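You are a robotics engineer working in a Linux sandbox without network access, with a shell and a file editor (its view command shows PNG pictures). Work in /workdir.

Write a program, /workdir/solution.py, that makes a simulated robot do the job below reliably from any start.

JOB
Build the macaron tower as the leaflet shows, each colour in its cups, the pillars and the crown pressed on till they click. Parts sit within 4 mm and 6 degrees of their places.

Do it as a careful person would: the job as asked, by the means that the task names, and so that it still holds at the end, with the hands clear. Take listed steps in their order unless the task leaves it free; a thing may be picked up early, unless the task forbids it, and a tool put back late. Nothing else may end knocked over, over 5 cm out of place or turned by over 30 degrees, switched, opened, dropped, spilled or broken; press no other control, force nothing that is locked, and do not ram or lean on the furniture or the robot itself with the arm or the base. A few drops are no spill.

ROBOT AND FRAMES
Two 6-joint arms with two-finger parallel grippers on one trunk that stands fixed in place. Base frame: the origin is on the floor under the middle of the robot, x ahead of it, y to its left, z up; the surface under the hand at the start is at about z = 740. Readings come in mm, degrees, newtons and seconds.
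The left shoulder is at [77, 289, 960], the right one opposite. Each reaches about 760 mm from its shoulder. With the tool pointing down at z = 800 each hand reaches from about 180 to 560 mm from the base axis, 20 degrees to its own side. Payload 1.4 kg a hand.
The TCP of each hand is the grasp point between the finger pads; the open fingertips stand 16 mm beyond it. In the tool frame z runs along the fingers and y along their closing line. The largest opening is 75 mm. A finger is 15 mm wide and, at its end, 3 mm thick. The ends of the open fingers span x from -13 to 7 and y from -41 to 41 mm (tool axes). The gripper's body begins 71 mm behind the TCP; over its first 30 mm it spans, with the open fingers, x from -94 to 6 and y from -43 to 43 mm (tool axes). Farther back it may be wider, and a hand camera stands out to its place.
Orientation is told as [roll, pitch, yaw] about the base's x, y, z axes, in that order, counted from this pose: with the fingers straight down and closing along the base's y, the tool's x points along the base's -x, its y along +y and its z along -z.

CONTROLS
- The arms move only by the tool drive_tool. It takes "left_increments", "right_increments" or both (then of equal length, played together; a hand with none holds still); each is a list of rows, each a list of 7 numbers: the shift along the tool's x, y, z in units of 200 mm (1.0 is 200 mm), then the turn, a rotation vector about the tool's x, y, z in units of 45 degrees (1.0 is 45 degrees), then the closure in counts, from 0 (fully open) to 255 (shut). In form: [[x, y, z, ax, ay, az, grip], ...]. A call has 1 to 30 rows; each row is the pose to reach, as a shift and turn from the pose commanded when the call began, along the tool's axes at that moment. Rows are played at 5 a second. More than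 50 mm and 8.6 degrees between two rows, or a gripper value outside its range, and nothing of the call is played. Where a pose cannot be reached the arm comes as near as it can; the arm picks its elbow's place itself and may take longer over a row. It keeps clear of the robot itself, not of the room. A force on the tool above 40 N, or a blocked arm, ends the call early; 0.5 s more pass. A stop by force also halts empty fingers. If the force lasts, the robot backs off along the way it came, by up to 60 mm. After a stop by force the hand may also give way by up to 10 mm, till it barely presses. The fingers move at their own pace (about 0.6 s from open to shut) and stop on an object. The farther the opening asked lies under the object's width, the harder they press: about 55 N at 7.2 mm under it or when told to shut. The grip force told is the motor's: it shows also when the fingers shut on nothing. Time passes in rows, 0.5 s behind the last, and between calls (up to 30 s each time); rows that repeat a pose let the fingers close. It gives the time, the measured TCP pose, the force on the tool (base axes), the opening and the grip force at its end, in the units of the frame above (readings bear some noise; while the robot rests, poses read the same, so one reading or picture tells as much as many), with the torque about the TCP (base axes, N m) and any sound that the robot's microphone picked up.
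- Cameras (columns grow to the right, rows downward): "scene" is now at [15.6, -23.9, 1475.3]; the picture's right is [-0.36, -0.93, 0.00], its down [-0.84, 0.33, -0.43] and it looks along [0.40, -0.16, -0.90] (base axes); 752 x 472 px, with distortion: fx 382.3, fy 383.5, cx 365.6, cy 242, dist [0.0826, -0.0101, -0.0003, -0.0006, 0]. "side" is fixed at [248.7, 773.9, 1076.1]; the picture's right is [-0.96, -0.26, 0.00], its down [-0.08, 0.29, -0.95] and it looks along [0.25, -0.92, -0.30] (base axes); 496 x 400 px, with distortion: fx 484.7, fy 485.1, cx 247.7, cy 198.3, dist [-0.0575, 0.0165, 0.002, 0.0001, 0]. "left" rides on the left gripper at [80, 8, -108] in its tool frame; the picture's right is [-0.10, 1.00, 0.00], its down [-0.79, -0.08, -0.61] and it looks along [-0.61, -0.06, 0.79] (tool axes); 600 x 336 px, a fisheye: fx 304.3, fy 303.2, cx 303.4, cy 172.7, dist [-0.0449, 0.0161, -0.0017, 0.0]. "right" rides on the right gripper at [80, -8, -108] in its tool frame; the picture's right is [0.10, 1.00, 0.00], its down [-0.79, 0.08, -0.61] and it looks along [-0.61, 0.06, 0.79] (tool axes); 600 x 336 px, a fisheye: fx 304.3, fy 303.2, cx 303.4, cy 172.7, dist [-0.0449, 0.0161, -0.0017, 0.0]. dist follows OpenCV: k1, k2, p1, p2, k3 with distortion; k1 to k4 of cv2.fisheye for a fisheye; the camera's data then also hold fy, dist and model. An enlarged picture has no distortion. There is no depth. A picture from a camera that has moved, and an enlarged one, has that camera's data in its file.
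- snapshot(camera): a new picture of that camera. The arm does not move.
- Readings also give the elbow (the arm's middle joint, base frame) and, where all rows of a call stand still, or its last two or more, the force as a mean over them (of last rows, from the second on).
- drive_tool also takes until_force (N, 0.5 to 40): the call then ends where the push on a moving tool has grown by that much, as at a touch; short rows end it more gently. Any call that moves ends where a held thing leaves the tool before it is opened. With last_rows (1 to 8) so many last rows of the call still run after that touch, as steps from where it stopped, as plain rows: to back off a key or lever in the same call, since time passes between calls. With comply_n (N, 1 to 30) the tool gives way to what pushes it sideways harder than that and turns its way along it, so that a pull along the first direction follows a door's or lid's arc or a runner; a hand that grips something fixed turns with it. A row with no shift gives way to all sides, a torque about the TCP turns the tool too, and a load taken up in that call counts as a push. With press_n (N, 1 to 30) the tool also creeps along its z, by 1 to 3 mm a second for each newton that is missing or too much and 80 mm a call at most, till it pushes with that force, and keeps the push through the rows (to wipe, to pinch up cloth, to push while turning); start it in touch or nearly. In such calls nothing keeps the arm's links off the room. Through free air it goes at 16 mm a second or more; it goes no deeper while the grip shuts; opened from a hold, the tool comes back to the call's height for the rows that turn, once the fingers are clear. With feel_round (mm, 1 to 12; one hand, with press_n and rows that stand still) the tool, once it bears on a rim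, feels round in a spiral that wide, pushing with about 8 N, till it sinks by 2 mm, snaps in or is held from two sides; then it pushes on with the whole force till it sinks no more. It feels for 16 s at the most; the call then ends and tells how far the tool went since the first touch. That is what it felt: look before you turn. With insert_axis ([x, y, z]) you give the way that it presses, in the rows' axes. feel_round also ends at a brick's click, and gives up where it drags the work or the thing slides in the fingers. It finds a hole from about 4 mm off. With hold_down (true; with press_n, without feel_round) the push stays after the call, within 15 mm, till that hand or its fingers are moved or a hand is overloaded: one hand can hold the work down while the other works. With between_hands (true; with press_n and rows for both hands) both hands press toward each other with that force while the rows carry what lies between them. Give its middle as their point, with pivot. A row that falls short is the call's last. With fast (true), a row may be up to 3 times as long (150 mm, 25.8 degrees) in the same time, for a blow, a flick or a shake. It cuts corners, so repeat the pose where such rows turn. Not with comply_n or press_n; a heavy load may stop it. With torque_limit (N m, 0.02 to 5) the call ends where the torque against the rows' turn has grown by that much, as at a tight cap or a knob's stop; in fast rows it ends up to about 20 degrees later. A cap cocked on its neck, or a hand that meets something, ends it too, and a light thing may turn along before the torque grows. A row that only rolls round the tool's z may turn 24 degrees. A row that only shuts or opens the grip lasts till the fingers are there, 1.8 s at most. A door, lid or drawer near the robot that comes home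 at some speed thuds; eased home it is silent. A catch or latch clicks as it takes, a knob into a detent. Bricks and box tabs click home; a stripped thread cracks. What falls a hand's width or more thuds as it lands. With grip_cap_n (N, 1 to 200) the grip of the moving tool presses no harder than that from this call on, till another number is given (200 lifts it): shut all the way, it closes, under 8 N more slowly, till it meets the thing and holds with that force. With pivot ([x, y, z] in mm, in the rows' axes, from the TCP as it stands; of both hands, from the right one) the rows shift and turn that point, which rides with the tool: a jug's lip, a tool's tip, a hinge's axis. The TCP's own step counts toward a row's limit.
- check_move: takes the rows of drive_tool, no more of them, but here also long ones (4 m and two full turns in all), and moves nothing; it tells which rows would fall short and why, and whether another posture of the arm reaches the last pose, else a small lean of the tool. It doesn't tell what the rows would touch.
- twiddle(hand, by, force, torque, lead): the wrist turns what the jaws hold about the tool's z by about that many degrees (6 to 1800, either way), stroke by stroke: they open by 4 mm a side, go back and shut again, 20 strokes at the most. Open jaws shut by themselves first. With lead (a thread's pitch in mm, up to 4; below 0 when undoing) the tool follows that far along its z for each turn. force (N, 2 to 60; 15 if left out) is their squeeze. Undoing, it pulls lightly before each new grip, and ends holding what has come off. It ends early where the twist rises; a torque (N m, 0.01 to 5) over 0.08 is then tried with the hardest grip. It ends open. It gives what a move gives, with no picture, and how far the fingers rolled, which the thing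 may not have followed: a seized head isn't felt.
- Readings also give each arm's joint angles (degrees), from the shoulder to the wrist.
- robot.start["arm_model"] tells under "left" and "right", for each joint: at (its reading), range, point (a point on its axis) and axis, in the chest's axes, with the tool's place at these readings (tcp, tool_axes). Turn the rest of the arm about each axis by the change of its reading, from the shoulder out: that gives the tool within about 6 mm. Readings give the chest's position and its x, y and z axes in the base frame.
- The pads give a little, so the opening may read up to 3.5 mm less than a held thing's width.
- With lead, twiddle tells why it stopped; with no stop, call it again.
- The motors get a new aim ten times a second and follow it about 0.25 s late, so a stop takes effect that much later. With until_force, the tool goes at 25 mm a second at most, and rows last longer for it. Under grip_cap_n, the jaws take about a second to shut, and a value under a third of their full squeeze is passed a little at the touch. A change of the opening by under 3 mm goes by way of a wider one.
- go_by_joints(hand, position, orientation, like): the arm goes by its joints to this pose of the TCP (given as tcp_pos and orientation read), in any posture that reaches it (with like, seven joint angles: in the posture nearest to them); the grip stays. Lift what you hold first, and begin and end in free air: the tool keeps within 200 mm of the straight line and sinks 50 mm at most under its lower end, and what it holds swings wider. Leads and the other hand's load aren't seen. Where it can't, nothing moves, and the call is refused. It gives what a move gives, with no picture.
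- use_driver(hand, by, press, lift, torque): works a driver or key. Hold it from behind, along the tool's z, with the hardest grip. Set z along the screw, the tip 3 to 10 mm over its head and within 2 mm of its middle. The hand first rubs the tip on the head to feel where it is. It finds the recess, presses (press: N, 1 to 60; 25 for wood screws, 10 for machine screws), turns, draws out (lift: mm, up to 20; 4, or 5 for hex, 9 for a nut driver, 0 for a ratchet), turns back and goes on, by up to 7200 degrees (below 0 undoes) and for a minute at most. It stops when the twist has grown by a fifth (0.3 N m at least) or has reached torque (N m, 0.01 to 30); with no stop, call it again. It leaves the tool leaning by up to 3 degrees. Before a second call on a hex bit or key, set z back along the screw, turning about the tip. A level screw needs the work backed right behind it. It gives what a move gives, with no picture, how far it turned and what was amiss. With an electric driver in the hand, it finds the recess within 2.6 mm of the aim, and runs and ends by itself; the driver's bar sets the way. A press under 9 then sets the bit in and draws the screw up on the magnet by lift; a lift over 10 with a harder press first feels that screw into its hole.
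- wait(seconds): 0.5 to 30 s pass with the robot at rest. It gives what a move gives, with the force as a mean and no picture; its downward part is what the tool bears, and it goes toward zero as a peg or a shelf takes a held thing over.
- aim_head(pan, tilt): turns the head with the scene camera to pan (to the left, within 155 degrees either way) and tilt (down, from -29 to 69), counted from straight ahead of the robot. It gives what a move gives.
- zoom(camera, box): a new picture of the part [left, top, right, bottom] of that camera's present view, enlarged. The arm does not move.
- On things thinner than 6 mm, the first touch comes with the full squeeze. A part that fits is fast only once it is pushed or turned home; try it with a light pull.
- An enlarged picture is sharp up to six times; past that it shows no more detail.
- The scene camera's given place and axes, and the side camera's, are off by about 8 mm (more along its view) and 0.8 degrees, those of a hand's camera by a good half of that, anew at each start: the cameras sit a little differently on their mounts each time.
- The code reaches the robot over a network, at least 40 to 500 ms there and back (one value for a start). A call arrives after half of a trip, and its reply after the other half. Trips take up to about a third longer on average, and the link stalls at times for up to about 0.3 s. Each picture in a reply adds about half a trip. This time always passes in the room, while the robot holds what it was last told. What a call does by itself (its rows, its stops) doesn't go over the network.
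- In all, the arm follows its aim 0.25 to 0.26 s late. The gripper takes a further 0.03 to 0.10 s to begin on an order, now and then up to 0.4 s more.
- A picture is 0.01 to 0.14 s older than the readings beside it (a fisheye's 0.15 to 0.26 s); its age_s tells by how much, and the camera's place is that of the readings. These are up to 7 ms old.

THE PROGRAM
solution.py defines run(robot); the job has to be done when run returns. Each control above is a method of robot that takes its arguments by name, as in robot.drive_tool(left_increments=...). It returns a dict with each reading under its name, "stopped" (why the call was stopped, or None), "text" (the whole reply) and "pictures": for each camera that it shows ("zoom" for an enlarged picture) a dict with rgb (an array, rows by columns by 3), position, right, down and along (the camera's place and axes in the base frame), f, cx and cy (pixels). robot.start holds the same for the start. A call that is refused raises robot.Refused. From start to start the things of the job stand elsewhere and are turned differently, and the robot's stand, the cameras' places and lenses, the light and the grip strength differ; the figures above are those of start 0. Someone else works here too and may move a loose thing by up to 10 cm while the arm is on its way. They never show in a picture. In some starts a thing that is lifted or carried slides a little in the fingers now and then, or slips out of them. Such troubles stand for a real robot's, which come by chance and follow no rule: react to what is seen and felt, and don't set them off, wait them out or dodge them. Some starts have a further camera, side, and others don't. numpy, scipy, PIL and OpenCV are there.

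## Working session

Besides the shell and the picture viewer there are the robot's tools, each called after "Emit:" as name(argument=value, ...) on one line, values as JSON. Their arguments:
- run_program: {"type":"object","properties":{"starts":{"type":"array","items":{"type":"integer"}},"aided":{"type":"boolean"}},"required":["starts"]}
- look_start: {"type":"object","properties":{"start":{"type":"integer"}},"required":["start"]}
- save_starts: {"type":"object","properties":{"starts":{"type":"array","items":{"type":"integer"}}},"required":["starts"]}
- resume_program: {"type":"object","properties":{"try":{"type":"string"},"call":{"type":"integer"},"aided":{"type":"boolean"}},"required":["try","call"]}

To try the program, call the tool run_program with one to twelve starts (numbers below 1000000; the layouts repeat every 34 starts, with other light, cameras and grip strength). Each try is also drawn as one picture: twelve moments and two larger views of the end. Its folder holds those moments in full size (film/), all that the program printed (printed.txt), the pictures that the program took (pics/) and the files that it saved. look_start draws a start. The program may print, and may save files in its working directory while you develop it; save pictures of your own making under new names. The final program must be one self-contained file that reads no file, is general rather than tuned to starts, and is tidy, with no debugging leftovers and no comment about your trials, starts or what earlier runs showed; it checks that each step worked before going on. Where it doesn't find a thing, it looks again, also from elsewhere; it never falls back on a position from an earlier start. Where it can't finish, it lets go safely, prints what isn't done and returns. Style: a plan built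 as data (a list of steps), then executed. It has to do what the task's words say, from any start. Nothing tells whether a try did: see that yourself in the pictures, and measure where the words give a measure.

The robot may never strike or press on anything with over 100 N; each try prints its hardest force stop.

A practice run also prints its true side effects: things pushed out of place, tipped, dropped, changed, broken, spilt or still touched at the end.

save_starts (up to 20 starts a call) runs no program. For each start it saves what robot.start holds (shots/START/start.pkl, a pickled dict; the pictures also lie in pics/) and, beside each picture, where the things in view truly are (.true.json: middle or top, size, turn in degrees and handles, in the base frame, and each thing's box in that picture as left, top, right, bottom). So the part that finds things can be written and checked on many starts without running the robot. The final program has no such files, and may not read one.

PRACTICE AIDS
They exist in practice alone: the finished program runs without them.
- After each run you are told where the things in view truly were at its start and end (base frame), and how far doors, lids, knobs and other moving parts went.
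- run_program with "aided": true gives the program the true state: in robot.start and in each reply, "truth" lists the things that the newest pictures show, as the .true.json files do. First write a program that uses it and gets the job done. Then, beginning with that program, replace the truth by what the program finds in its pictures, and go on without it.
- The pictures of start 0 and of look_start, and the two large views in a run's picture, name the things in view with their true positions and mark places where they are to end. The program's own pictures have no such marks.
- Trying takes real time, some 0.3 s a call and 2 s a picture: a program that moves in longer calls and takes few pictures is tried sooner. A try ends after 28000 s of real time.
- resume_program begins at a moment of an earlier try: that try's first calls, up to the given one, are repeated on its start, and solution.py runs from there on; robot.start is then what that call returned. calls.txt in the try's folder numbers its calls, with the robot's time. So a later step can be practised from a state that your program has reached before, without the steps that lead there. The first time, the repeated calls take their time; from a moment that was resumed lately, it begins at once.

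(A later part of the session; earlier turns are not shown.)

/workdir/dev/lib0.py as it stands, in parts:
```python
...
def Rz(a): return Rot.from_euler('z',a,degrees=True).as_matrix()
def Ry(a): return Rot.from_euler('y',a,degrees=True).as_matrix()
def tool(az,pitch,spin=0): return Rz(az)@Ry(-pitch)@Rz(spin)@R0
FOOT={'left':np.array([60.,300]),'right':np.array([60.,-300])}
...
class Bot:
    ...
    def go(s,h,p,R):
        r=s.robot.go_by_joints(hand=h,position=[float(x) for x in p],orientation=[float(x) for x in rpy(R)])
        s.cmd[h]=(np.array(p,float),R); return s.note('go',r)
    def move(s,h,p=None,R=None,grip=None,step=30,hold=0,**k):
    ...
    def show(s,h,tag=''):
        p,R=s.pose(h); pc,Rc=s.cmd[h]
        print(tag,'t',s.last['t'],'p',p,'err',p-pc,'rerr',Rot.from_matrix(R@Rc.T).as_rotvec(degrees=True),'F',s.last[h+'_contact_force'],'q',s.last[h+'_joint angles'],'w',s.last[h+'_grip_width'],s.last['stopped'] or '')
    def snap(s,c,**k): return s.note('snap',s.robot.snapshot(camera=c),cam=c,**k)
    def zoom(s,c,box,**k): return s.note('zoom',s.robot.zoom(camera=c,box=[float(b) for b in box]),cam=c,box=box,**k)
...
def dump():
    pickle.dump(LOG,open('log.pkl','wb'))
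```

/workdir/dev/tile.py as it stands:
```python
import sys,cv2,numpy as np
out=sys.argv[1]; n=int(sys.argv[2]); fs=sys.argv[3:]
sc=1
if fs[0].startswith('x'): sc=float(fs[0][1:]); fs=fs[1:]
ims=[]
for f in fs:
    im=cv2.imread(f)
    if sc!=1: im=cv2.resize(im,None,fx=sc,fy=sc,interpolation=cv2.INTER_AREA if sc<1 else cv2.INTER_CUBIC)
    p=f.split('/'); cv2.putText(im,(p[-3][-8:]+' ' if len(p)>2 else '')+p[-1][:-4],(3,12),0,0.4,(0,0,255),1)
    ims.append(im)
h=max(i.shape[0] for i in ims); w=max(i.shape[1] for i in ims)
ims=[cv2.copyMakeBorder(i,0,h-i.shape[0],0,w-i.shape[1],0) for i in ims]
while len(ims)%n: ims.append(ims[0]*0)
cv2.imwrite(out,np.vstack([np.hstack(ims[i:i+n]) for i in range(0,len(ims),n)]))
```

View /workdir/dev/t.png

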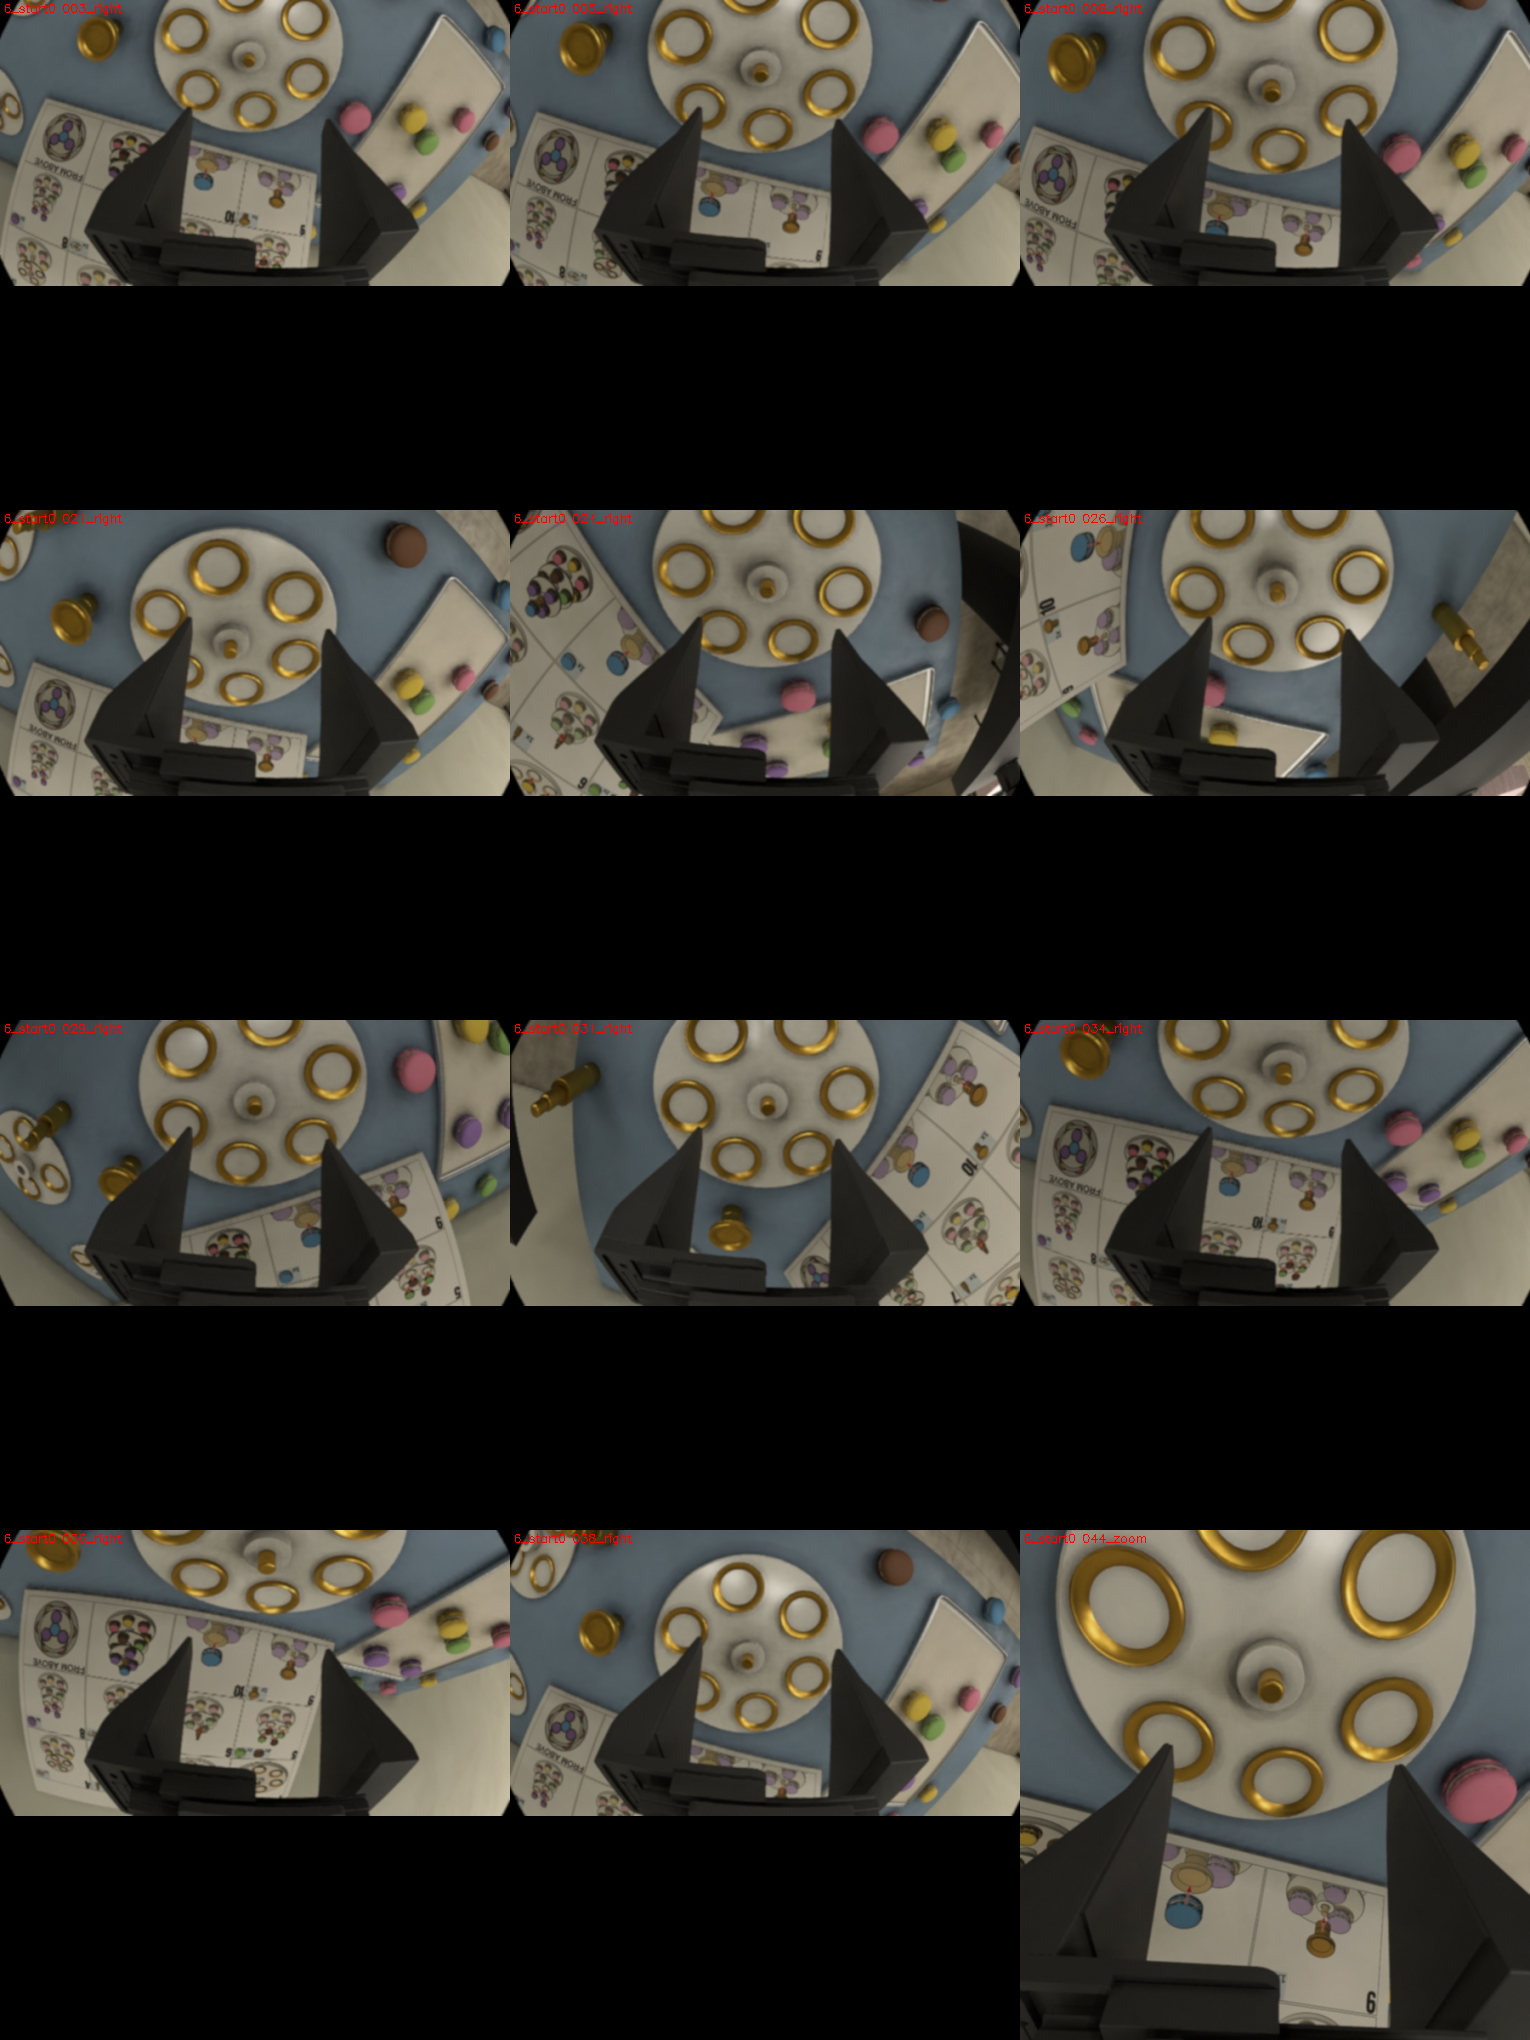

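```bash
cd /workdir; cat > dev/vis0.py <<'E'
import pickle,numpy as np,cv2
from scipy.spatial.transform import Rotation as Rot
from scipy.optimize import least_squares
from scipy.ndimage import map_coordinates
np.set_printoptions(precision=2,suppress=True,linewidth=200)
R0=np.diag([-1.,1,-1])
def rot(o): return Rot.from_euler('xyz',o,degrees=True).as_matrix()@R0
def rv(w): return Rot.from_rotvec(w,degrees=True).as_matrix()
def lg(R): return Rot.from_matrix(R).as_rotvec(degrees=True)
class Cam:
    def __init__(s,p):
        s.rgb=p['rgb'];s.c=np.array(p['position'],float);R=np.array([p['right'],p['down'],p['along']],float).T
        u,_,v=np.linalg.svd(R);s.R=u@v
        s.f=np.array([p['f'],p.get('fy',p['f'])]);s.pp=np.array([p['cx'],p['cy']]);s.model=p.get('model');s.d=p.get('dist')
    def proj(s,P,c=None,R=None):
        c=s.c if c is None else c;R=s.R if R is None else R
        X=(np.asarray(P,float)-c)@R
        if s.model=='fisheye':
            r=np.hypot(X[...,0],X[...,1])+1e-9;t=np.arctan2(r,X[...,2]);k=s.d
            td=t*(1+k[0]*t**2+k[1]*t**4+k[2]*t**6+k[3]*t**8);xy=X[...,:2]*(td/r)[...,None]
        else:
            xy=X[...,:2]/X[...,2:]
            if s.model=='radial':
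                k=s.d;r2=(xy**2).sum(-1);x,y=xy[...,0],xy[...,1];g=1+k[0]*r2+k[1]*r2**2+k[4]*r2**3
                xy=np.stack([x*g+2*k[2]*x*y+k[3]*(r2+2*x*x),y*g+k[2]*(r2+2*y*y)+2*k[3]*x*y],-1)
        return xy*s.f+s.pp
    def ray(s,uv,R=None):
        R=s.R if R is None else R
        uv=np.asarray(uv,float);xy=(uv-s.pp)/s.f
        if s.model=='fisheye':
            td=np.linalg.norm(xy,axis=-1)+1e-9;t=td.copy();k=s.d
            for _ in range(8): t=td/(1+k[0]*t**2+k[1]*t**4+k[2]*t**6+k[3]*t**8)
            d=np.concatenate([xy*(np.sin(t)/td)[...,None],np.cos(t)[...,None]],-1)
        else:
            if s.model=='radial':
                xy=cv2.undistortPoints(xy.reshape(-1,1,2),np.eye(3),np.array(s.d)).reshape(xy.shape)
            d=np.concatenate([xy,np.ones_like(xy[...,:1])],-1);d/=np.linalg.norm(d,axis=-1,keepdims=True)
        return d@R.T
    def on(s,uv,z,c=None,R=None):
        c=s.c if c is None else c
        d=s.ray(uv,R);return c+d*((z-c[2])/d[...,2:])
def gold(rgb):
    f=rgb.astype(np.float32)+3
    return (f[...,0]-f[...,2])/(f[...,0]+f[...,2])
def holes(cam,thr=0.35):
    g=gold(cv2.GaussianBlur(cam.rgb,(0,0),0.6));m=(g>thr).astype(np.uint8)
    cs,h=cv2.findContours(m,cv2.RETR_CCOMP,cv2.CHAIN_APPROX_NONE);out=[]
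    for c,hh in zip(cs,h[0]):
        if hh[3]>=0 and len(c)>25:
            e=cv2.fitEllipse(c);a=np.pi*e[1][0]*e[1][1]/4
            if abs(cv2.contourArea(c)/a-1)<0.05: out.append((c[:,0].astype(float),cs[hh[3]][:,0].astype(float)))
    return out
def load(run): return pickle.load(open(f'/workdir/runs/{run}/log.pkl','rb'))
E
cat > dev/a1.py <<'E'
import sys;sys.path.insert(0,'dev')
from vis0 import *
import json
L=load('006_start0')
for e in L:
    if e['kind']=='zoom': print({k:(v if k!='rgb' else v.shape) for k,v in e['r']['pictures']['zoom'].items()})
p=json.load(open('runs/004_start0/pics/012_zoom.json'));p['rgb']=cv2.imread('runs/004_start0/pics/012_zoom.png')[...,::-1]
c=Cam(p);C=[]
for i,o in holes(c):
    P=c.on(i,752)[:,:2];Q=c.on(o,757)[:,:2]
    e=cv2.fitEllipse(P.astype('f4'));e2=cv2.fitEllipse(Q.astype('f4'));print(np.array(e[0]),np.array(e[1]),np.array(e2[0]),np.array(e2[1]));C.append(e[0])
C=np.array(C);m=C.mean(0);print(m,np.linalg.norm(C-m,axis=1),np.degrees(np.arctan2(*(C-m).T[::-1])))
E
python3 dev/a1.py
```

```text
{'position': array([ 336.5, -231.3,  962.8]), 'right': array([-0.35,  0.94,  0.  ]), 'down': array([0.73, 0.28, 0.62]), 'along': array([ 0.58,  0.22, -0.78]), 'f': 490.5, 'cx': 308.4, 'cy': 330.2, 'age_s': 0.193, 'rgb': (600, 600, 3)}
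{'position': array([ 336.5, -231.3,  962.8]), 'right': array([-0.35,  0.94,  0.  ]), 'down': array([0.73, 0.28, 0.62]), 'along': array([ 0.58,  0.22, -0.78]), 'f': 139.9, 'cx': 299.8, 'cy': 299.8, 'age_s': 0.189, 'rgb': (600, 600, 3)}
[ 345.41 -175.35] [34.79 35.11] [ 344.29 -174.79] [47.97 49.65]
[ 342.38 -243.7 ] [34.9  35.15] [ 341.28 -242.89] [47.91 49.92]
[ 405.66 -143.96] [34.85 35.07] [ 404.3  -143.49] [47.86 49.78]
[ 399.69 -280.52] [34.98 35.25] [ 398.34 -279.57] [47.97 50.16]
[ 462.86 -180.73] [34.88 35.13] [ 461.2  -180.13] [47.84 49.96]
[ 459.91 -248.99] [35.03 35.25] [ 458.33 -248.13] [47.83 50.18]
[ 402.65 -212.21] [68.09 68.   68.31 68.38 67.94 68.06] [ 147.22 -152.42   87.48  -92.48   27.6   -32.71]
```

```bash
cd /workdir; cat >> dev/vis0.py <<'E'
def ring_pts(B,yaw,n,Rr,z0,cam_c,ri=17.5,ro=24,h=5,m=36):
    a=np.radians(yaw+360/n*np.arange(n));t=np.linspace(0,2*np.pi,m,endpoint=False)
    N=np.tile(np.stack([np.cos(t),np.sin(t),0*t],-1),(n,1))
    C=np.repeat(np.stack([B[0]+Rr*np.cos(a),B[1]+Rr*np.sin(a),z0+0*a],-1),m,0)
    Pi=C+ri*N;Po=C+ro*N;far=((Po-cam_c)*N).sum(-1)>0;Po[far,2]+=h
    return np.vstack([Pi,Po]),np.vstack([N,-N]),np.r_[np.zeros(n*m),1+far]
def edges(cam,G,V,P,N,c,R,reach):
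    u=cam.proj(P,c,R);T=np.cross([0,0,1],N);t=cam.proj(P+T*.1,c,R)-u;n=np.stack([t[:,1],-t[:,0]],-1);n/=np.linalg.norm(n,axis=-1,keepdims=True)
    n*=np.sign(((cam.proj(P+N*.1,c,R)-u)*n).sum(-1))[:,None]
    s=np.arange(-reach-2,reach+2.01,.5);S=u[:,None]+s[None,:,None]*n[:,None]
    g=map_coordinates(G,[S[...,1],S[...,0]],order=1,cval=np.nan);v=map_coordinates(V,[S[...,1],S[...,0]],order=1,cval=0)
    d=np.nan_to_num(g[:,2:]-g[:,:-2],nan=-9);d[:,:2]=-9;d[:,-2:]=-9;k=d.argmax(1).clip(1,d.shape[1]-2);i=np.arange(len(k))
    a,b,cc=d[i,k-1],d[i,k],d[i,k+1];off=s[1:-1][k]+.5*np.clip(.5*(a-cc)/(a-2*b+cc-1e-9),-1,1)
    ok=(b>np.percentile(b[b>0],75)*.4)&(a>-9)&(cc>-9)&(v.min(1)>50)
    return u+off[:,None]*n,n,ok
def fitcam(cam,B,yaw,c,R,**k):
    f=cam.rgb.astype('f4');G=cv2.GaussianBlur(-f[...,2],(0,0),.7);V=f.max(-1)
    for reach in (6,4,2.5,2):
        P,N,kind=ring_pts(B,yaw,6,68,752,c,**k);q,n,ok=edges(cam,G,V,P,N,c,R,reach)
        fn=lambda x:((cam.proj(P[ok],c+x[:3],rv(x[3:6])@R)-q[ok])*n[ok]).sum(-1)+x[6]
        r=least_squares(fn,np.zeros(7),loss='soft_l1',f_scale=.3);c=c+r.x[:3];R=rv(r.x[3:6])@R
    res=fn(r.x) if 0 else r.fun
    cov=np.linalg.inv(r.jac.T@r.jac)*np.mean(r.fun**2)
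    return c,R,res,kind[ok],r.x[6],np.sqrt(np.diag(cov))
def initcam(cam,B,yaw):
    C=np.array([cam.on(i,752).mean(0) for i,o in holes(cam)]);U=np.array([cam.proj(p) for p in C])
    a=np.radians(yaw+60*np.arange(6));M=np.stack([B[0]+68*np.cos(a),B[1]+68*np.sin(a),752+0*a],-1)
    D=np.linalg.norm(C[:,None]-M[None],axis=-1);j=D.argmin(1);ok=D.min(1)<35
    r=least_squares(lambda x:np.r_[(cam.proj(M[j[ok]],cam.c+x[:3],rv(x[3:])@cam.R)-U[ok]).ravel(),x[:3]/10,x[3:]/3],np.zeros(6))
    return cam.c+r.x[:3],rv(r.x[3:])@cam.R
E
cat > dev/a1.py <<'E'
import sys;sys.path.insert(0,'dev')
from vis0 import *
L=load('006_start0');B=[411,-205];out=[]
for e in L:
    if e['kind'] in('snap','zoom'):
        p=list(e['r']['pictures'].values())[0];cam=Cam(p)
        try: c,R=initcam(cam,B,-93);c,R,res,kind,bias,sd=fitcam(cam,B,-93,c,R)
        except Exception as x: print(x);continue
        l=e['last'];Rt=rot(l['right_orientation']);pt=np.array(l['right_tcp_pos'])
        dR=R@cam.R.T;tcp=c+dR@(pt-cam.c)
        print(np.array(l['right_joint angles'])[[0,1,3,4,5,6]],'dc',c-cam.c,'dR',lg(dR),'dtcp',tcp-pt,len(res),'%.2f %.2f'%(res.std(),bias),np.array([res[kind==k].mean() for k in range(3)]),sd[[0,2,4]])
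        out.append((l,cam.c,cam.R,c,R))
pickle.dump(out,open('dev/cal0.pkl','wb'))
E
python3 dev/a1.py
```

```text
[15.3 31.2 82.3 66.7 89.7  0.3] dc [ 0.28 -2.78 -8.53] dR [ 2.35 -0.7   0.88] dtcp [ 1.11  2.76 -6.32] 347 0.55 -0.22 [ 0.15 -0.05 -0.32] [0.99 0.48 0.22]
[15.3 34.1 88.6 56.7 89.7  0.3] dc [ 1.39 -4.17 -8.56] dR [ 2.49 -0.62  0.97] dtcp [ 1.99  1.72 -6.35] 343 0.55 -0.27 [ 0.15  0.03 -0.43] [0.61 0.33 0.17]
[15.4 37.  91.6 51.  89.7  0.3] dc [ 2.11 -4.06 -8.54] dR [ 2.41 -0.44  0.99] dtcp [ 2.39  1.73 -6.6 ] 340 0.56 -0.31 [ 0.17 -0.01 -0.51] [0.45 0.26 0.14]
[15.3 35.8 89.4 56.1 89.7  0.3] dc [ 1.74 -3.51 -8.87] dR [ 2.39 -0.54  0.92] dtcp [ 2.25  2.18 -6.89] 357 0.54 -0.28 [ 0.2  -0.03 -0.44] [0.55 0.3  0.16]
[15.2 32.3 82.7 65.9 89.7  0.2] dc [ 0.76 -3.5  -9.36] dR [ 2.49 -0.56  0.86] dtcp [ 1.35  2.3  -7.28] 357 0.55 -0.24 [ 0.14  0.01 -0.36] [0.91 0.46 0.21]
[22.7 38.4 82.5 59.3 89.5  7.6] dc [ 3.58 -5.69 -7.83] dR [2.43 0.06 0.71] dtcp [ 3.07 -0.2  -6.55] 301 0.56 -0.24 [ 0.12  0.03 -0.43] [0.69 0.45 0.2 ]
[ 6.7 33.3 92.4 55.1 89.9 -8.1] dc [ 1.58 -4.14 -8.86] dR [ 2.44 -0.72  0.8 ] dtcp [ 2.5   1.48 -6.63] 361 0.56 -0.22 [ 0.14 -0.02 -0.46] [0.53 0.41 0.14]
[15.  34.2 89.3 55.9 89.7 -0.2] dc [ 1.98 -4.98 -9.01] dR [ 2.34 -0.75  0.75] dtcp [ 2.96  0.36 -6.72] 340 0.51 -0.29 [ 0.16  0.01 -0.44] [0.55 0.3  0.15]
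[ 17.5  24.  106.2  50.1  89.7   2.3] dc [ 2.28 -4.38 -7.88] dR [ 2.41 -0.23  0.68] dtcp [ 2.33  1.04 -6.28] 362 0.60 -0.20 [ 0.17 -0.01 -0.59] [0.52 0.46 0.16]
[ 19.6  31.8  93.5  54.4  90.  -40.1] dc [  1.31  -1.29 -10.25] dR [ 2.16 -0.16  0.63] dtcp [ 0.77  3.1  -7.31] 344 0.53 -0.26 [ 0.17  0.02 -0.42] [0.62 0.31 0.16]
[ 21.8  27.1 102.   51.4  89.9 -82.8] dc [ -1.75   0.75 -10.18] dR [1.82 0.13 0.62] dtcp [-2.82  3.83 -7.68] 348 0.54 -0.28 [ 0.16  0.02 -0.53] [0.52 0.29 0.14]
[10.8 33.  92.9 54.7 89.9 40.1] dc [-0.67 -7.26 -5.54] dR [ 2.47 -0.95  0.98] dtcp [ 1.64 -1.34 -5.59] 352 0.53 -0.30 [ 0.09  0.01 -0.38] [0.5  0.29 0.15]
[  8.3  27.1 102.   51.4  90.   82.5] dc [-4.9  -6.93 -2.7 ] dR [ 1.95 -1.34  0.99] dtcp [-1.08 -2.69 -4.47] 355 0.54 -0.31 [ 0.09 -0.02 -0.42] [0.58 0.3  0.15]
[ 14.9  18.5 114.1  28.   90.2   0.1] dc [ 2.39 -5.06 -5.53] dR [ 1.58 -0.36  1.46] dtcp [ 1.9  -0.35 -3.81] 288 0.65 -0.08 [ 0.27  0.08 -0.44] [0.64 0.41 0.17]
[ 15.    8.8 131.4   5.3  90.1   0.2] dc [ 1.96 -5.91 -3.78] dR [ 1.01 -0.54  1.96] dtcp [ 0.93 -1.07 -1.9 ] 231 0.63 0.10 [ 0.36  0.03 -0.39] [0.51 0.53 0.16]
[16.4 38.1 80.4 75.9 89.7  1. ] dc [  1.9   -4.32 -10.77] dR [ 2.73 -0.77 -0.07] dtcp [ 3.6   1.52 -8.98] 371 0.56 -0.24 [ 0.17 -0.02 -0.33] [0.93 0.45 0.22]
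[16.3 24.5 82.4 73.8 89.9  1.2] dc [ 1.03 -2.67 -8.45] dR [ 2.32 -0.55  0.67] dtcp [ 1.72  2.55 -6.51] 393 0.59 -0.19 [ 0.16 -0.08 -0.26] [1.49 0.75 0.29]
[15.4 34.1 88.6 56.6 89.9  0.3] dc [ 1.37 -4.05 -8.28] dR [ 2.51 -0.6   0.96] dtcp [ 1.94  1.86 -6.08] 344 0.56 -0.26 [ 0.19 -0.01 -0.44] [0.62 0.34 0.17]
[15.4 34.1 88.6 56.6 89.9  0.3] dc [ 3.08 -4.09 -8.  ] dR [ 2.42 -0.12  0.95] dtcp [ 2.76  1.65 -6.5 ] 348 0.64 -0.65 [ 0.3  -0.03 -0.68] [0.43 0.2  0.12]
[15.4 34.1 88.6 56.6 89.9  0.3] dc [ 2.01 -4.35 -7.81] dR [ 2.58 -0.4   1.05] dtcp [ 2.15  1.81 -5.83] 417 0.60 -0.20 [ 0.1   0.08 -0.16] [1.15 0.56 0.32]
```

```bash
cd /workdir; cat > dev/e2.py <<'E'
def px(pic,P):
    X=np.array(P)-pic['position']; z=X@pic['along']
    return np.array([pic['f']*(X@pic['right'])/z+pic['cx'],pic['f']*(X@pic['down'])/z+pic['cy']]),pic['f']/z
def run(robot):
    b=Bot(robot); h='left'; side=robot.start['pictures']['side']
    def sidezoom(P,half):
        u,s=px(side,P); k=half*s; b.zoom('side',[u[0]-k*1.24,u[1]-k,u[0]+k*1.24,u[1]+k])
    b.go('right',[260,-470,980],tool(0,0))
    b.go(h,[330,330,900],tool(0,0)); b.show(h); sidezoom([340,330,970],110)
    b.move(h,[330,330,900],tool(0,0,90),grip=100); b.show(h); sidezoom([330,330,970],110)
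    b.move(h,[330,330,900],tool(0,0,90),grip=255,hold=5); b.show(h); sidezoom([330,330,920],45)
    b.move(h,[330,330,900],tool(0,0,0),grip=255); b.show(h); sidezoom([330,330,920],45)
    b.zoom(h,[200,70,400,270])
    b.move(h,[450,235,850],tool(-10,0,0),grip=0); b.show(h)
    b.move(h,[620,290,850],tool(0,60,0),grip=0); b.show(h)
    for z in (830,810,800,790,780,775,770,765,760):
        r=b.move(h,[620,290,z],step=5,until_force=12); b.show(h)
        if r['stopped']: print(r['text']); break
    sidezoom([540,290,790],110)
    b.snap(h)
    print(robot.check_move(left_increments=[[0,0,0.8,0,0,0,0]])['text'])
    dump()
E
cat dev/lib0.py dev/e2.py > solution.py
```

```text
(no output)
```

Emit:
run_program(starts=[0])

```text
start 0: the program ran to its end; ended at 27 s after 24 calls; force stops 0; side effects: none; picture: runs/007_start0/film.png
truly, at the start (base frame, mm): tower base middle [411.0, -205.0, 762.0], turned -93.0 degrees; large tier middle [350.0, -520.0, 751.0], turned -10.0 degrees; small tier middle [588.0, -599.0, 751.0], turned 65.0 degrees; pink display macaron middle [358.0, 138.0, 757.0], turned -20.0 degrees; yellow display macaron middle [569.0, 234.0, 753.0], turned 107.0 degrees; pink display macaron middle [660.0, 197.0, 753.0], turned 171.0 degrees; yellow display macaron middle [402.0, 30.0, 757.0], turned -178.0 degrees; pink display macaron middle [438.0, -53.0, 753.0], turned 47.0 degrees; yellow display macaron middle [687.0, 12.0, 753.0], turned -34.0 degrees; green display macaron middle [424.0, 90.0, 757.0], turned -164.0 degrees; brown display macaron middle [354.0, 276.0, 753.0], turned 60.0 degrees; green display macaron middle [675.0, 103.0, 753.0], turned -19.0 degrees; brown display macaron middle [264.0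, -95.0, 753.0], turned 61.0 degrees; purple display macaron middle [271.0, 276.0, 753.0], turned 70.0 degrees; purple display macaron middle [534.0, 23.0, 757.0], turned 132.0 degrees; purple display macaron middle [536.0, 118.0, 757.0], turned 45.0 degrees
truly, at the end (base frame, mm): tower base middle [411.0, -205.0, 762.0], turned -93.0 degrees; large tier middle [350.0, -520.0, 751.0], turned -10.0 degrees; small tier middle [588.0, -599.0, 751.0], turned 65.0 degrees; pink display macaron middle [358.0, 138.0, 757.0], turned -20.0 degrees; yellow display macaron middle [569.0, 234.0, 753.0], turned 107.0 degrees; pink display macaron middle [660.0, 197.0, 753.0], turned 171.0 degrees; yellow display macaron middle [402.0, 30.0, 757.0], turned -178.0 degrees; pink display macaron middle [438.0, -53.0, 753.0], turned 47.0 degrees; yellow display macaron middle [687.0, 12.0, 753.0], turned -34.0 degrees; green display macaron middle [424.0, 90.0, 757.0], turned -164.0 degrees; brown display macaron middle [354.0, 276.0, 753.0], turned 60.0 degrees; green display macaron middle [675.0, 103.0, 753.0], turned -19.0 degrees; brown display macaron middle [264.0, -95.0, 753.0], turned 61.0 degrees; purple display macaron middle [271.0, 276.0, 753.0], turned 70.0 degrees; purple display macaron middle [534.0, 23.0, 757.0], turned 132.0 degrees; purple display macaron middle [536.0, 118.0, 757.0], turned 45.0 degrees
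 t 2.7 p [331.8 330.8 899.5] err [ 1.8  0.8 -0.5] rerr [ 0.6  0.2 -0.1] F [3.4, 0.5, 0.3] q [-5.2, 12.8, 0.0, 109.0, 58.4, 90.6, -5.3] w 74.9 
 t 6.2 p [330.5 330.1 898.9] err [ 0.5  0.1 -1.1] rerr [ 0.3  0.3 -0.4] F [2.0, 0.5, 0.1] q [-15.1, 5.2, 0.0, 118.0, 57.1, 90.3, 74.5] w 45.9 
 t 8.5 p [330.3 330.1 898.8] err [ 0.3  0.1 -1.2] rerr [ 0.3  0.3 -0.4] F [1.2, 0.1, -0.1] q [-15.1, 5.2, 0.0, 118.0, 57.1, 90.3, 74.5] w 0.0 
 t 11.9 p [328.4 330.2 900.1] err [-1.6  0.2  0.1] rerr [ 0.1 -0.1  0.7] F [-0.7, 0.5, -0.2] q [-5.6, 11.7, 0.0, 110.0, 58.2, 90.0, -4.9] w 0.0 
 t 14.3 p [449.4 234.8 852.3] err [-0.6 -0.2  2.3] rerr [-0.3 -0.6  0.1] F [-4.8, 1.4, -1.2] q [9.5, 40.9, 0.0, 78.1, 60.4, 89.8, -0.4] w 74.6 
 t 16.7 p [621.  287.8 857. ] err [ 1.  -2.2  7. ] rerr [ 0.  -0.5 -0.4] F [-3.5, -0.8, 0.9] q [1.5, 36.6, 0.0, 106.0, -23.1, 91.0, 0.5] w 74.6 
 t 18.2 p [621.8 288.3 837. ] err [ 1.8 -1.7  7. ] rerr [ 0.1 -0.2 -0.2] F [-0.4, -0.2, 0.4] q [1.5, 39.5, 0.0, 106.3, -26.1, 91.1, 0.5] w 74.6 
 t 19.6 p [622.7 288.6 817.1] err [ 2.7 -1.4  7.1] rerr [ 0.1 -0.3 -0.2] F [0.0, -0.5, 1.7] q [1.5, 42.7, 0.0, 106.5, -29.5, 91.1, 0.5] w 74.6 
 t 20.7 p [622.9 288.9 806.9] err [ 2.9 -1.1  6.9] rerr [ 0.1 -0.3 -0.1] F [0.7, -0.1, 1.5] q [1.4, 44.3, 0.0, 106.6, -31.1, 91.1, 0.5] w 74.6 
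 t 21.8 p [622.4 289.5 796.2] err [ 2.4 -0.5  6.2] rerr [ 0.1 -0.2 -0.1] F [0.3, -0.1, 1.8] q [1.4, 45.9, 0.0, 106.6, -32.7, 91.1, 0.5] w 74.6 
 t 22.9 p [621.7 289.  786.2] err [ 1.7 -1.   6.2] rerr [ 0.1 -0.1 -0.1] F [-0.3, -0.3, 1.8] q [1.4, 47.5, 0.0, 106.7, -34.2, 91.1, 0.5] w 74.6 
 t 23.7 p [621.1 288.8 780.2] err [ 1.1 -1.2  5.2] rerr [ 0.1 -0.  -0.1] F [-0.9, -0.6, 1.9] q [1.4, 48.4, 0.0, 106.7, -35.0, 91.1, 0.5] w 74.6 
 t 24.6 p [619.7 289.1 774.1] err [-0.3 -0.9  4.1] rerr [ 0.1  0.3 -0.1] F [-0.8, 0.0, 0.8] q [1.4, 49.2, 0.0, 106.7, -35.6, 91.1, 0.5] w 74.6 
 t 25.4 p [619.5 289.4 768.7] err [-0.5 -0.6  3.7] rerr [ 0.1  0.3 -0.1] F [-0.7, 0.2, 2.3] q [1.4, 50.1, 0.0, 106.7, -36.5, 91.1, 0.5] w 74.6 
 t 26.2 p [619.7 289.1 767.9] err [-0.3 -0.9  7.9] rerr [ 0.1  0.2 -0.1] F [-4.4, 0.4, 5.8] q [1.4, 50.2, 0.0, 106.7, -36.6, 91.1, 0.5] w 74.6 
every row is in reach
```

```bash
cd /workdir; python3 dev/tile.py dev/t.png 3 x0.95 $(ls runs/007_start0/pics/*zoom.png | sed -n '1,4p;6p') runs/007_start0/pics/02*_left.png
```

```text
(no output)
```

View /workdir/dev/t.png

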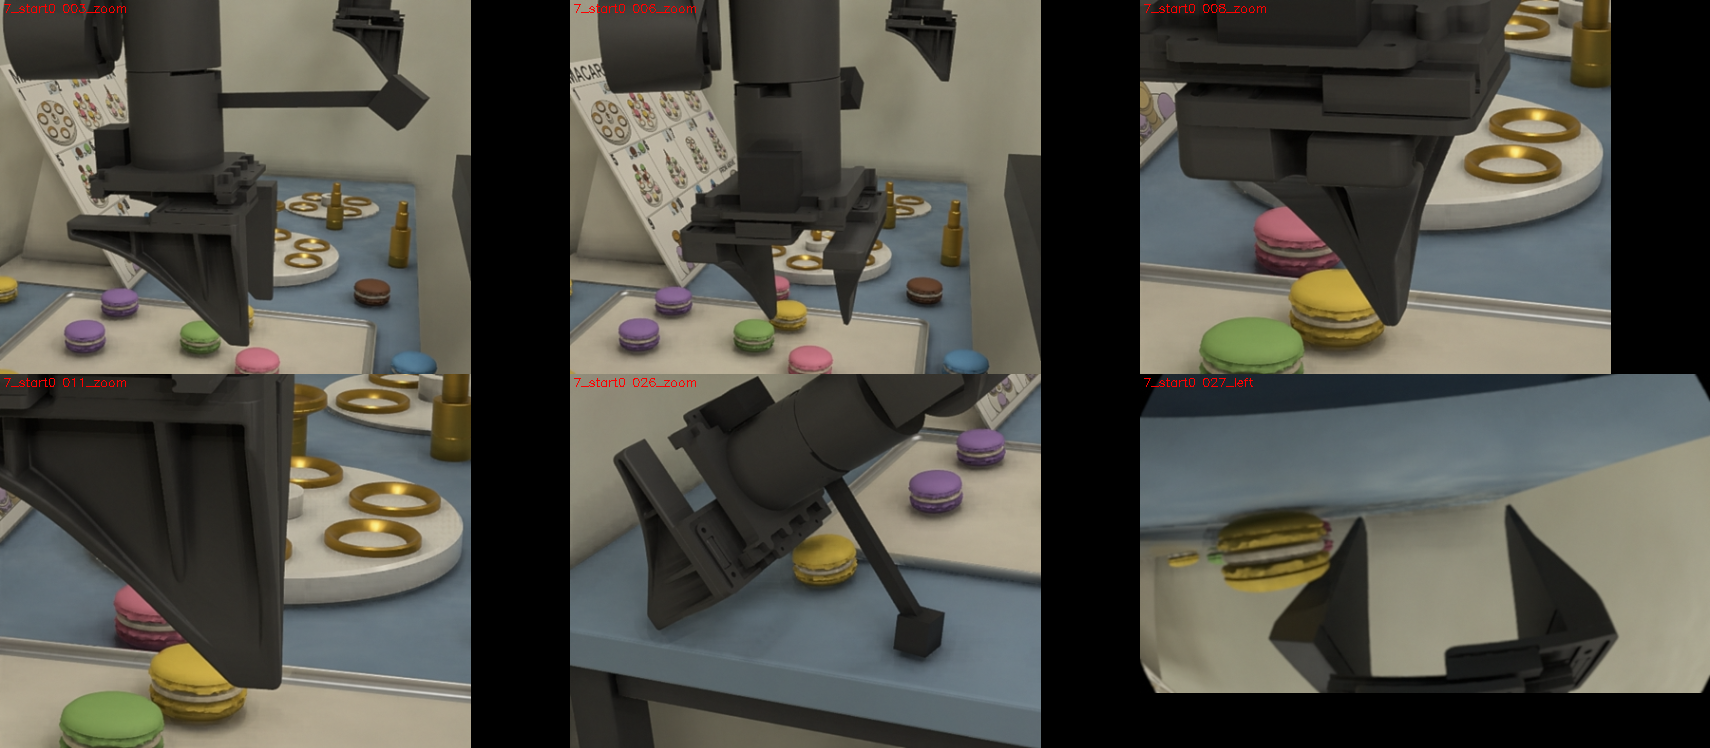

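```bash
cd /workdir; cat > dev/e3.py <<'E'
def px(pic,P):
    X=np.array(P)-pic['position']; z=X@pic['along']
    return np.array([pic['f']*(X@pic['right'])/z+pic['cx'],pic['f']*(X@pic['down'])/z+pic['cy']]),pic['f']/z
def run(robot):
    b=Bot(robot); side=robot.start['pictures']['side']
    def sidezoom(P,half):
        u,s=px(side,P); k=half*s; b.zoom('side',[u[0]-k*1.24,u[1]-k,u[0]+k*1.24,u[1]+k])
    b.go('right',[260,-470,1000],tool(0,0))
    b.go('left',[150,560,1050],tool(60,0))
    for P,k in (([235,-250,785],60),([330,-410,785],70),([411,-205,765],70),([350,-520,760],70),([354,276,753],35),([280,130,750],50),([600,-200,870],200)): sidezoom(P,k)
    for h,poses in (('right',[([330,-520,1020],-20,0),([330,-520,1050],-20,25),([330,-230,1020],0,0),([330,-230,1050],0,25),([330,-230,1080],0,45)]),('left',[([330,150,1020],0,0),([330,150,1050],0,25)])):
        for p,az,pitch in poses:
            b.move(h,p,tool(az,pitch),hold=1); b.show(h); b.snap(h)
        if h=='right':
            b.move(h,[330,-230,1050],tool(0,50),hold=1); b.show(h); b.zoom(h,[150,0,450,300])
            b.move(h,[330,-520,860],tool(-35,0),hold=1); b.show(h); b.zoom(h,[150,0,450,300])
            b.move(h,[330,-420,900],tool(-20,0),hold=1); b.show(h); b.zoom(h,[150,0,450,300])
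            b.move(h,[440,-380,860],tool(-15,0),hold=1); b.show(h); b.zoom(h,[150,0,450,300])
            b.move(h,[260,-470,1000],tool(0,0))
    dump()
E
cat dev/lib0.py dev/e3.py > solution.py
```

```text
(no output)
```

Emit:
run_program(starts=[0])

```text
start 0: the program crashed; ended at 2 s after 2 calls; force stops 0; side effects: none; picture: runs/008_start0/film.png
truly, at the start (base frame, mm): tower base middle [411.0, -205.0, 762.0], turned -93.0 degrees; large tier middle [350.0, -520.0, 751.0], turned -10.0 degrees; small tier middle [588.0, -599.0, 751.0], turned 65.0 degrees; pink display macaron middle [358.0, 138.0, 757.0], turned -20.0 degrees; yellow display macaron middle [569.0, 234.0, 753.0], turned 107.0 degrees; pink display macaron middle [660.0, 197.0, 753.0], turned 171.0 degrees; yellow display macaron middle [402.0, 30.0, 757.0], turned -178.0 degrees; pink display macaron middle [438.0, -53.0, 753.0], turned 47.0 degrees; yellow display macaron middle [687.0, 12.0, 753.0], turned -34.0 degrees; green display macaron middle [424.0, 90.0, 757.0], turned -164.0 degrees; brown display macaron middle [354.0, 276.0, 753.0], turned 60.0 degrees; green display macaron middle [675.0, 103.0, 753.0], turned -19.0 degrees; brown display macaron middle [264.0, -95.0, 753.0], turned 61.0 degrees; purple display macaron middle [271.0, 276.0, 753.0], turned 70.0 degrees; purple display macaron middle [534.0, 23.0, 757.0], turned 132.0 degrees; purple display macaron middle [536.0, 118.0, 757.0], turned 45.0 degrees
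truly, at the end (base frame, mm): tower base middle [411.0, -205.0, 762.0], turned -93.0 degrees; large tier middle [350.0, -520.0, 751.0], turned -10.0 degrees; small tier middle [588.0, -599.0, 751.0], turned 65.0 degrees; pink display macaron middle [358.0, 138.0, 757.0], turned -20.0 degrees; yellow display macaron middle [569.0, 234.0, 753.0], turned 107.0 degrees; pink display macaron middle [660.0, 197.0, 753.0], turned 171.0 degrees; yellow display macaron middle [402.0, 30.0, 757.0], turned -178.0 degrees; pink display macaron middle [438.0, -53.0, 753.0], turned 47.0 degrees; yellow display macaron middle [687.0, 12.0, 753.0], turned -34.0 degrees; green display macaron middle [424.0, 90.0, 757.0], turned -164.0 degrees; brown display macaron middle [354.0, 276.0, 753.0], turned 60.0 degrees; green display macaron middle [675.0, 103.0, 753.0], turned -19.0 degrees; brown display macaron middle [264.0, -95.0, 753.0], turned 61.0 degrees; purple display macaron middle [271.0, 276.0, 753.0], turned 70.0 degrees; purple display macaron middle [534.0, 23.0, 757.0], turned 132.0 degrees; purple display macaron middle [536.0, 118.0, 757.0], turned 45.0 degrees
Traceback (most recent call last):
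  File "solution.py", line 51, in run
    b.go('left',[150,560,1050],tool(60,0))
    ~~~~^^^^^^^^^^^^^^^^^^^^^^^^^^^^^^^^^^
  File "solution.py", line 24, in go
    r=s.robot.go_by_joints(hand=h,position=[float(x) for x in p],orientation=[float(x) for x in rpy(R)])
Refused: it found no way there; nothing moved
```

```bash
cd /workdir; cat >> dev/lib0.py <<'E'
def Rx(a): return Rot.from_euler('x',a,degrees=True).as_matrix()
SG={'left':-1,'right':1}
LIM=np.array([[-148,173],[-88,118],[2,175],[-88,88],[2,178],[-118,118]])
def fk(h,q):
    s=SG[h]; A=Rz(s*q[0]); p=np.array([*FOOT[h],960])+A@[20,0,0]
    p=p+A@Ry(q[1])@[0,0,264]; p=p+A@Ry(q[1]+q[2]-90)@[245,0,60]
    H=A@Ry(q[1]+q[2]+q[3]-180); p=p+H@[0,0,-74]
    R=H@Rx(-s*(q[4]-90))@Rz(-s*q[5])@R0
    return p+R@[44,0,166.3],R
def ik(h,p,R):
    s=SG[h]; W=np.array(p)-R@[44,0,166.3]-[*FOOT[h],960]; a=np.degrees(np.arctan2(W[1],W[0]))
    b,c,d=Rot.from_matrix(Rz(-a)@R@R0).as_euler('YXZ',degrees=True)
    r=np.hypot(W[0],W[1])-20+74*np.sin(np.radians(b)); z=W[2]+74*np.cos(np.radians(b))
    L=np.hypot(245,60); D=np.hypot(r,z)
    if D>264+L: return None
    q2=np.degrees(np.arctan2(r,z)-np.arccos((264**2+D*D-L*L)/(2*264*D)))
    q3=180-np.degrees(np.arccos((264**2+L*L-D*D)/(2*264*L))-np.arctan2(60,245))
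    q=np.array([s*a,q2,q3,b+180-q2-q3,90-s*c,-s*d])
    return q if ((q>=LIM[:,0])&(q<=LIM[:,1])).all() else None
def joints(r,h): return np.array(r[h+'_joint angles'])[[0,1,3,4,5,6]]
E
cat > dev/a2.py <<'E'
exec(open('dev/lib0.py').read())
np.set_printoptions(precision=2)
for run,h in (('006_start0','right'),('007_start0','left')):
  L=pickle.load(open(f'runs/{run}/log.pkl','rb'))
  for e in [e for e in L if e['kind']=='move'][1:16:2]:
    l=e['last'];q=joints(l,h);p,R=fk(h,q);pm=np.array(l[h+'_tcp_pos']);Rm=rot(l[h+'_orientation'])
    print(q,pm-p,Rot.from_matrix(Rm@R.T).as_rotvec(degrees=True),'lag',q-ik(h,*e['cmd'][h]))
for p,az,pitch in [([330,-520,1020],-20,0),([330,-520,1050],-20,25),([330,-230,1020],0,0),([330,-230,1050],0,25),([330,-230,1080],0,45)]: print(ik('right',p,tool(az,pitch)))
E
python3 dev/a2.py
sed -i 's/\[150,560,1050\],tool(60,0)/[200,520,1020],tool(45,0)/; s/\[330,-520,1020\]/[330,-520,990]/; s/\[330,-230,1020\]/[330,-230,1010]/; s/\[330,150,1020\]/[330,150,1000]/' dev/e3.py; cat dev/lib0.py dev/e3.py > solution.py
```

```text
[15.3 34.1 88.6 56.7 89.7  0.3] [-0.08  0.09 -0.3 ] [-0. -0. -0.] lag [ 0.16 -0.7  -0.41  0.51 -0.3   0.3 ]
[15.3 35.8 89.4 56.1 89.7  0.3] [ 0.07 -0.1   0.01] [ 0.01  0.   -0.  ] lag [ 0.16  1.    0.39 -0.09 -0.3   0.3 ]
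[22.7 38.4 82.5 59.3 89.5  7.6] [-0.08 -0.07 -0.07] [-0.08  0.02  0.  ] lag [-0.24 -0.65  0.56  0.29 -0.5  -0.19]
[15.  34.2 89.3 55.9 89.7 -0.2] [0.07 0.01 0.19] [0. 0. 0.] lag [-0.14 -0.6   0.29 -0.29 -0.3  -0.2 ]
[ 19.6  31.8  93.5  54.4  90.  -40.1] [0.09 0.09 0.11] [ 0.06 -0.04 -0.1 ] lag [-0.05 -0.58  0.56 -0.29  0.    0.39]
[10.8 33.  92.9 54.7 89.9 40.1] [ 0.31 -0.12  0.43] [-0.   -0.03  0.  ] lag [ 0.16  0.62 -0.04  0.01 -0.1  -0.39]
[ 14.9  18.5 114.1  28.   90.2   0.1] [-0.06  0.34  0.38] [0.06 0.02 0.03] lag [-0.24  0.6  -0.27  0.26  0.2   0.1 ]
[16.4 38.1 80.4 75.9 89.7  1. ] [-0.4   0.22  0.03] [0.03 0.11 0.12] lag [-0.2  -0.86  0.77 -0.51  0.08 -0.41]
[-15.1   5.2 118.   57.1  90.3  74.5] [-0.01  0.18  0.29] [ 0.09 -0.07  0.  ] lag [ 0.23  0.49 -0.21  0.03  0.3  -0.17]
[ 9.5 40.9 78.1 60.4 89.8 -0.4] [ 0.12  0.22 -0.2 ] [-0.  0. -0.] lag [-0.02 -0.92  0.89 -0.57 -0.2   0.08]
[  1.5  39.5 106.3 -26.1  91.1   0.5] [-0.25  0.21 -0.53] [-0.01  0.11  0.07] lag [ 0.19 -0.76 -0.56  1.02 -0.03 -0.15]
[  1.4  44.3 106.6 -31.1  91.1   0.5] [ 0.4  -0.16  0.44] [-0.01 -0.09  0.07] lag [ 0.09 -0.65 -0.6   1.04 -0.03 -0.15]
[  1.4  47.5 106.7 -34.2  91.1   0.5] [ 0.42 -0.09  0.55] [-0.02 -0.09  0.07] lag [ 0.09 -0.78 -0.3   1.07 -0.03 -0.15]
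[  1.4  49.2 106.7 -35.6  91.1   0.5] [-0.11 -0.03 -0.04] [-0.02  0.01  0.07] lag [ 0.09 -0.79 -0.07  1.16 -0.03 -0.15]
[  1.4  50.2 106.7 -36.6  91.1   0.5] [ 0.4  -0.04 -0.06] [-0.02 -0.09  0.07] lag [ 0.09 -1.55  0.25  1.59 -0.03 -0.15]
None
[-40.96   5.72  83.23  67.52  81.3  -19.15]
[12.57 11.57 82.69 85.75 90.   12.57]
[16.29 -9.58 98.04 67.42 96.81 14.83]
[ 20.88 -25.11 109.49  52.57 104.6   15.09]
```

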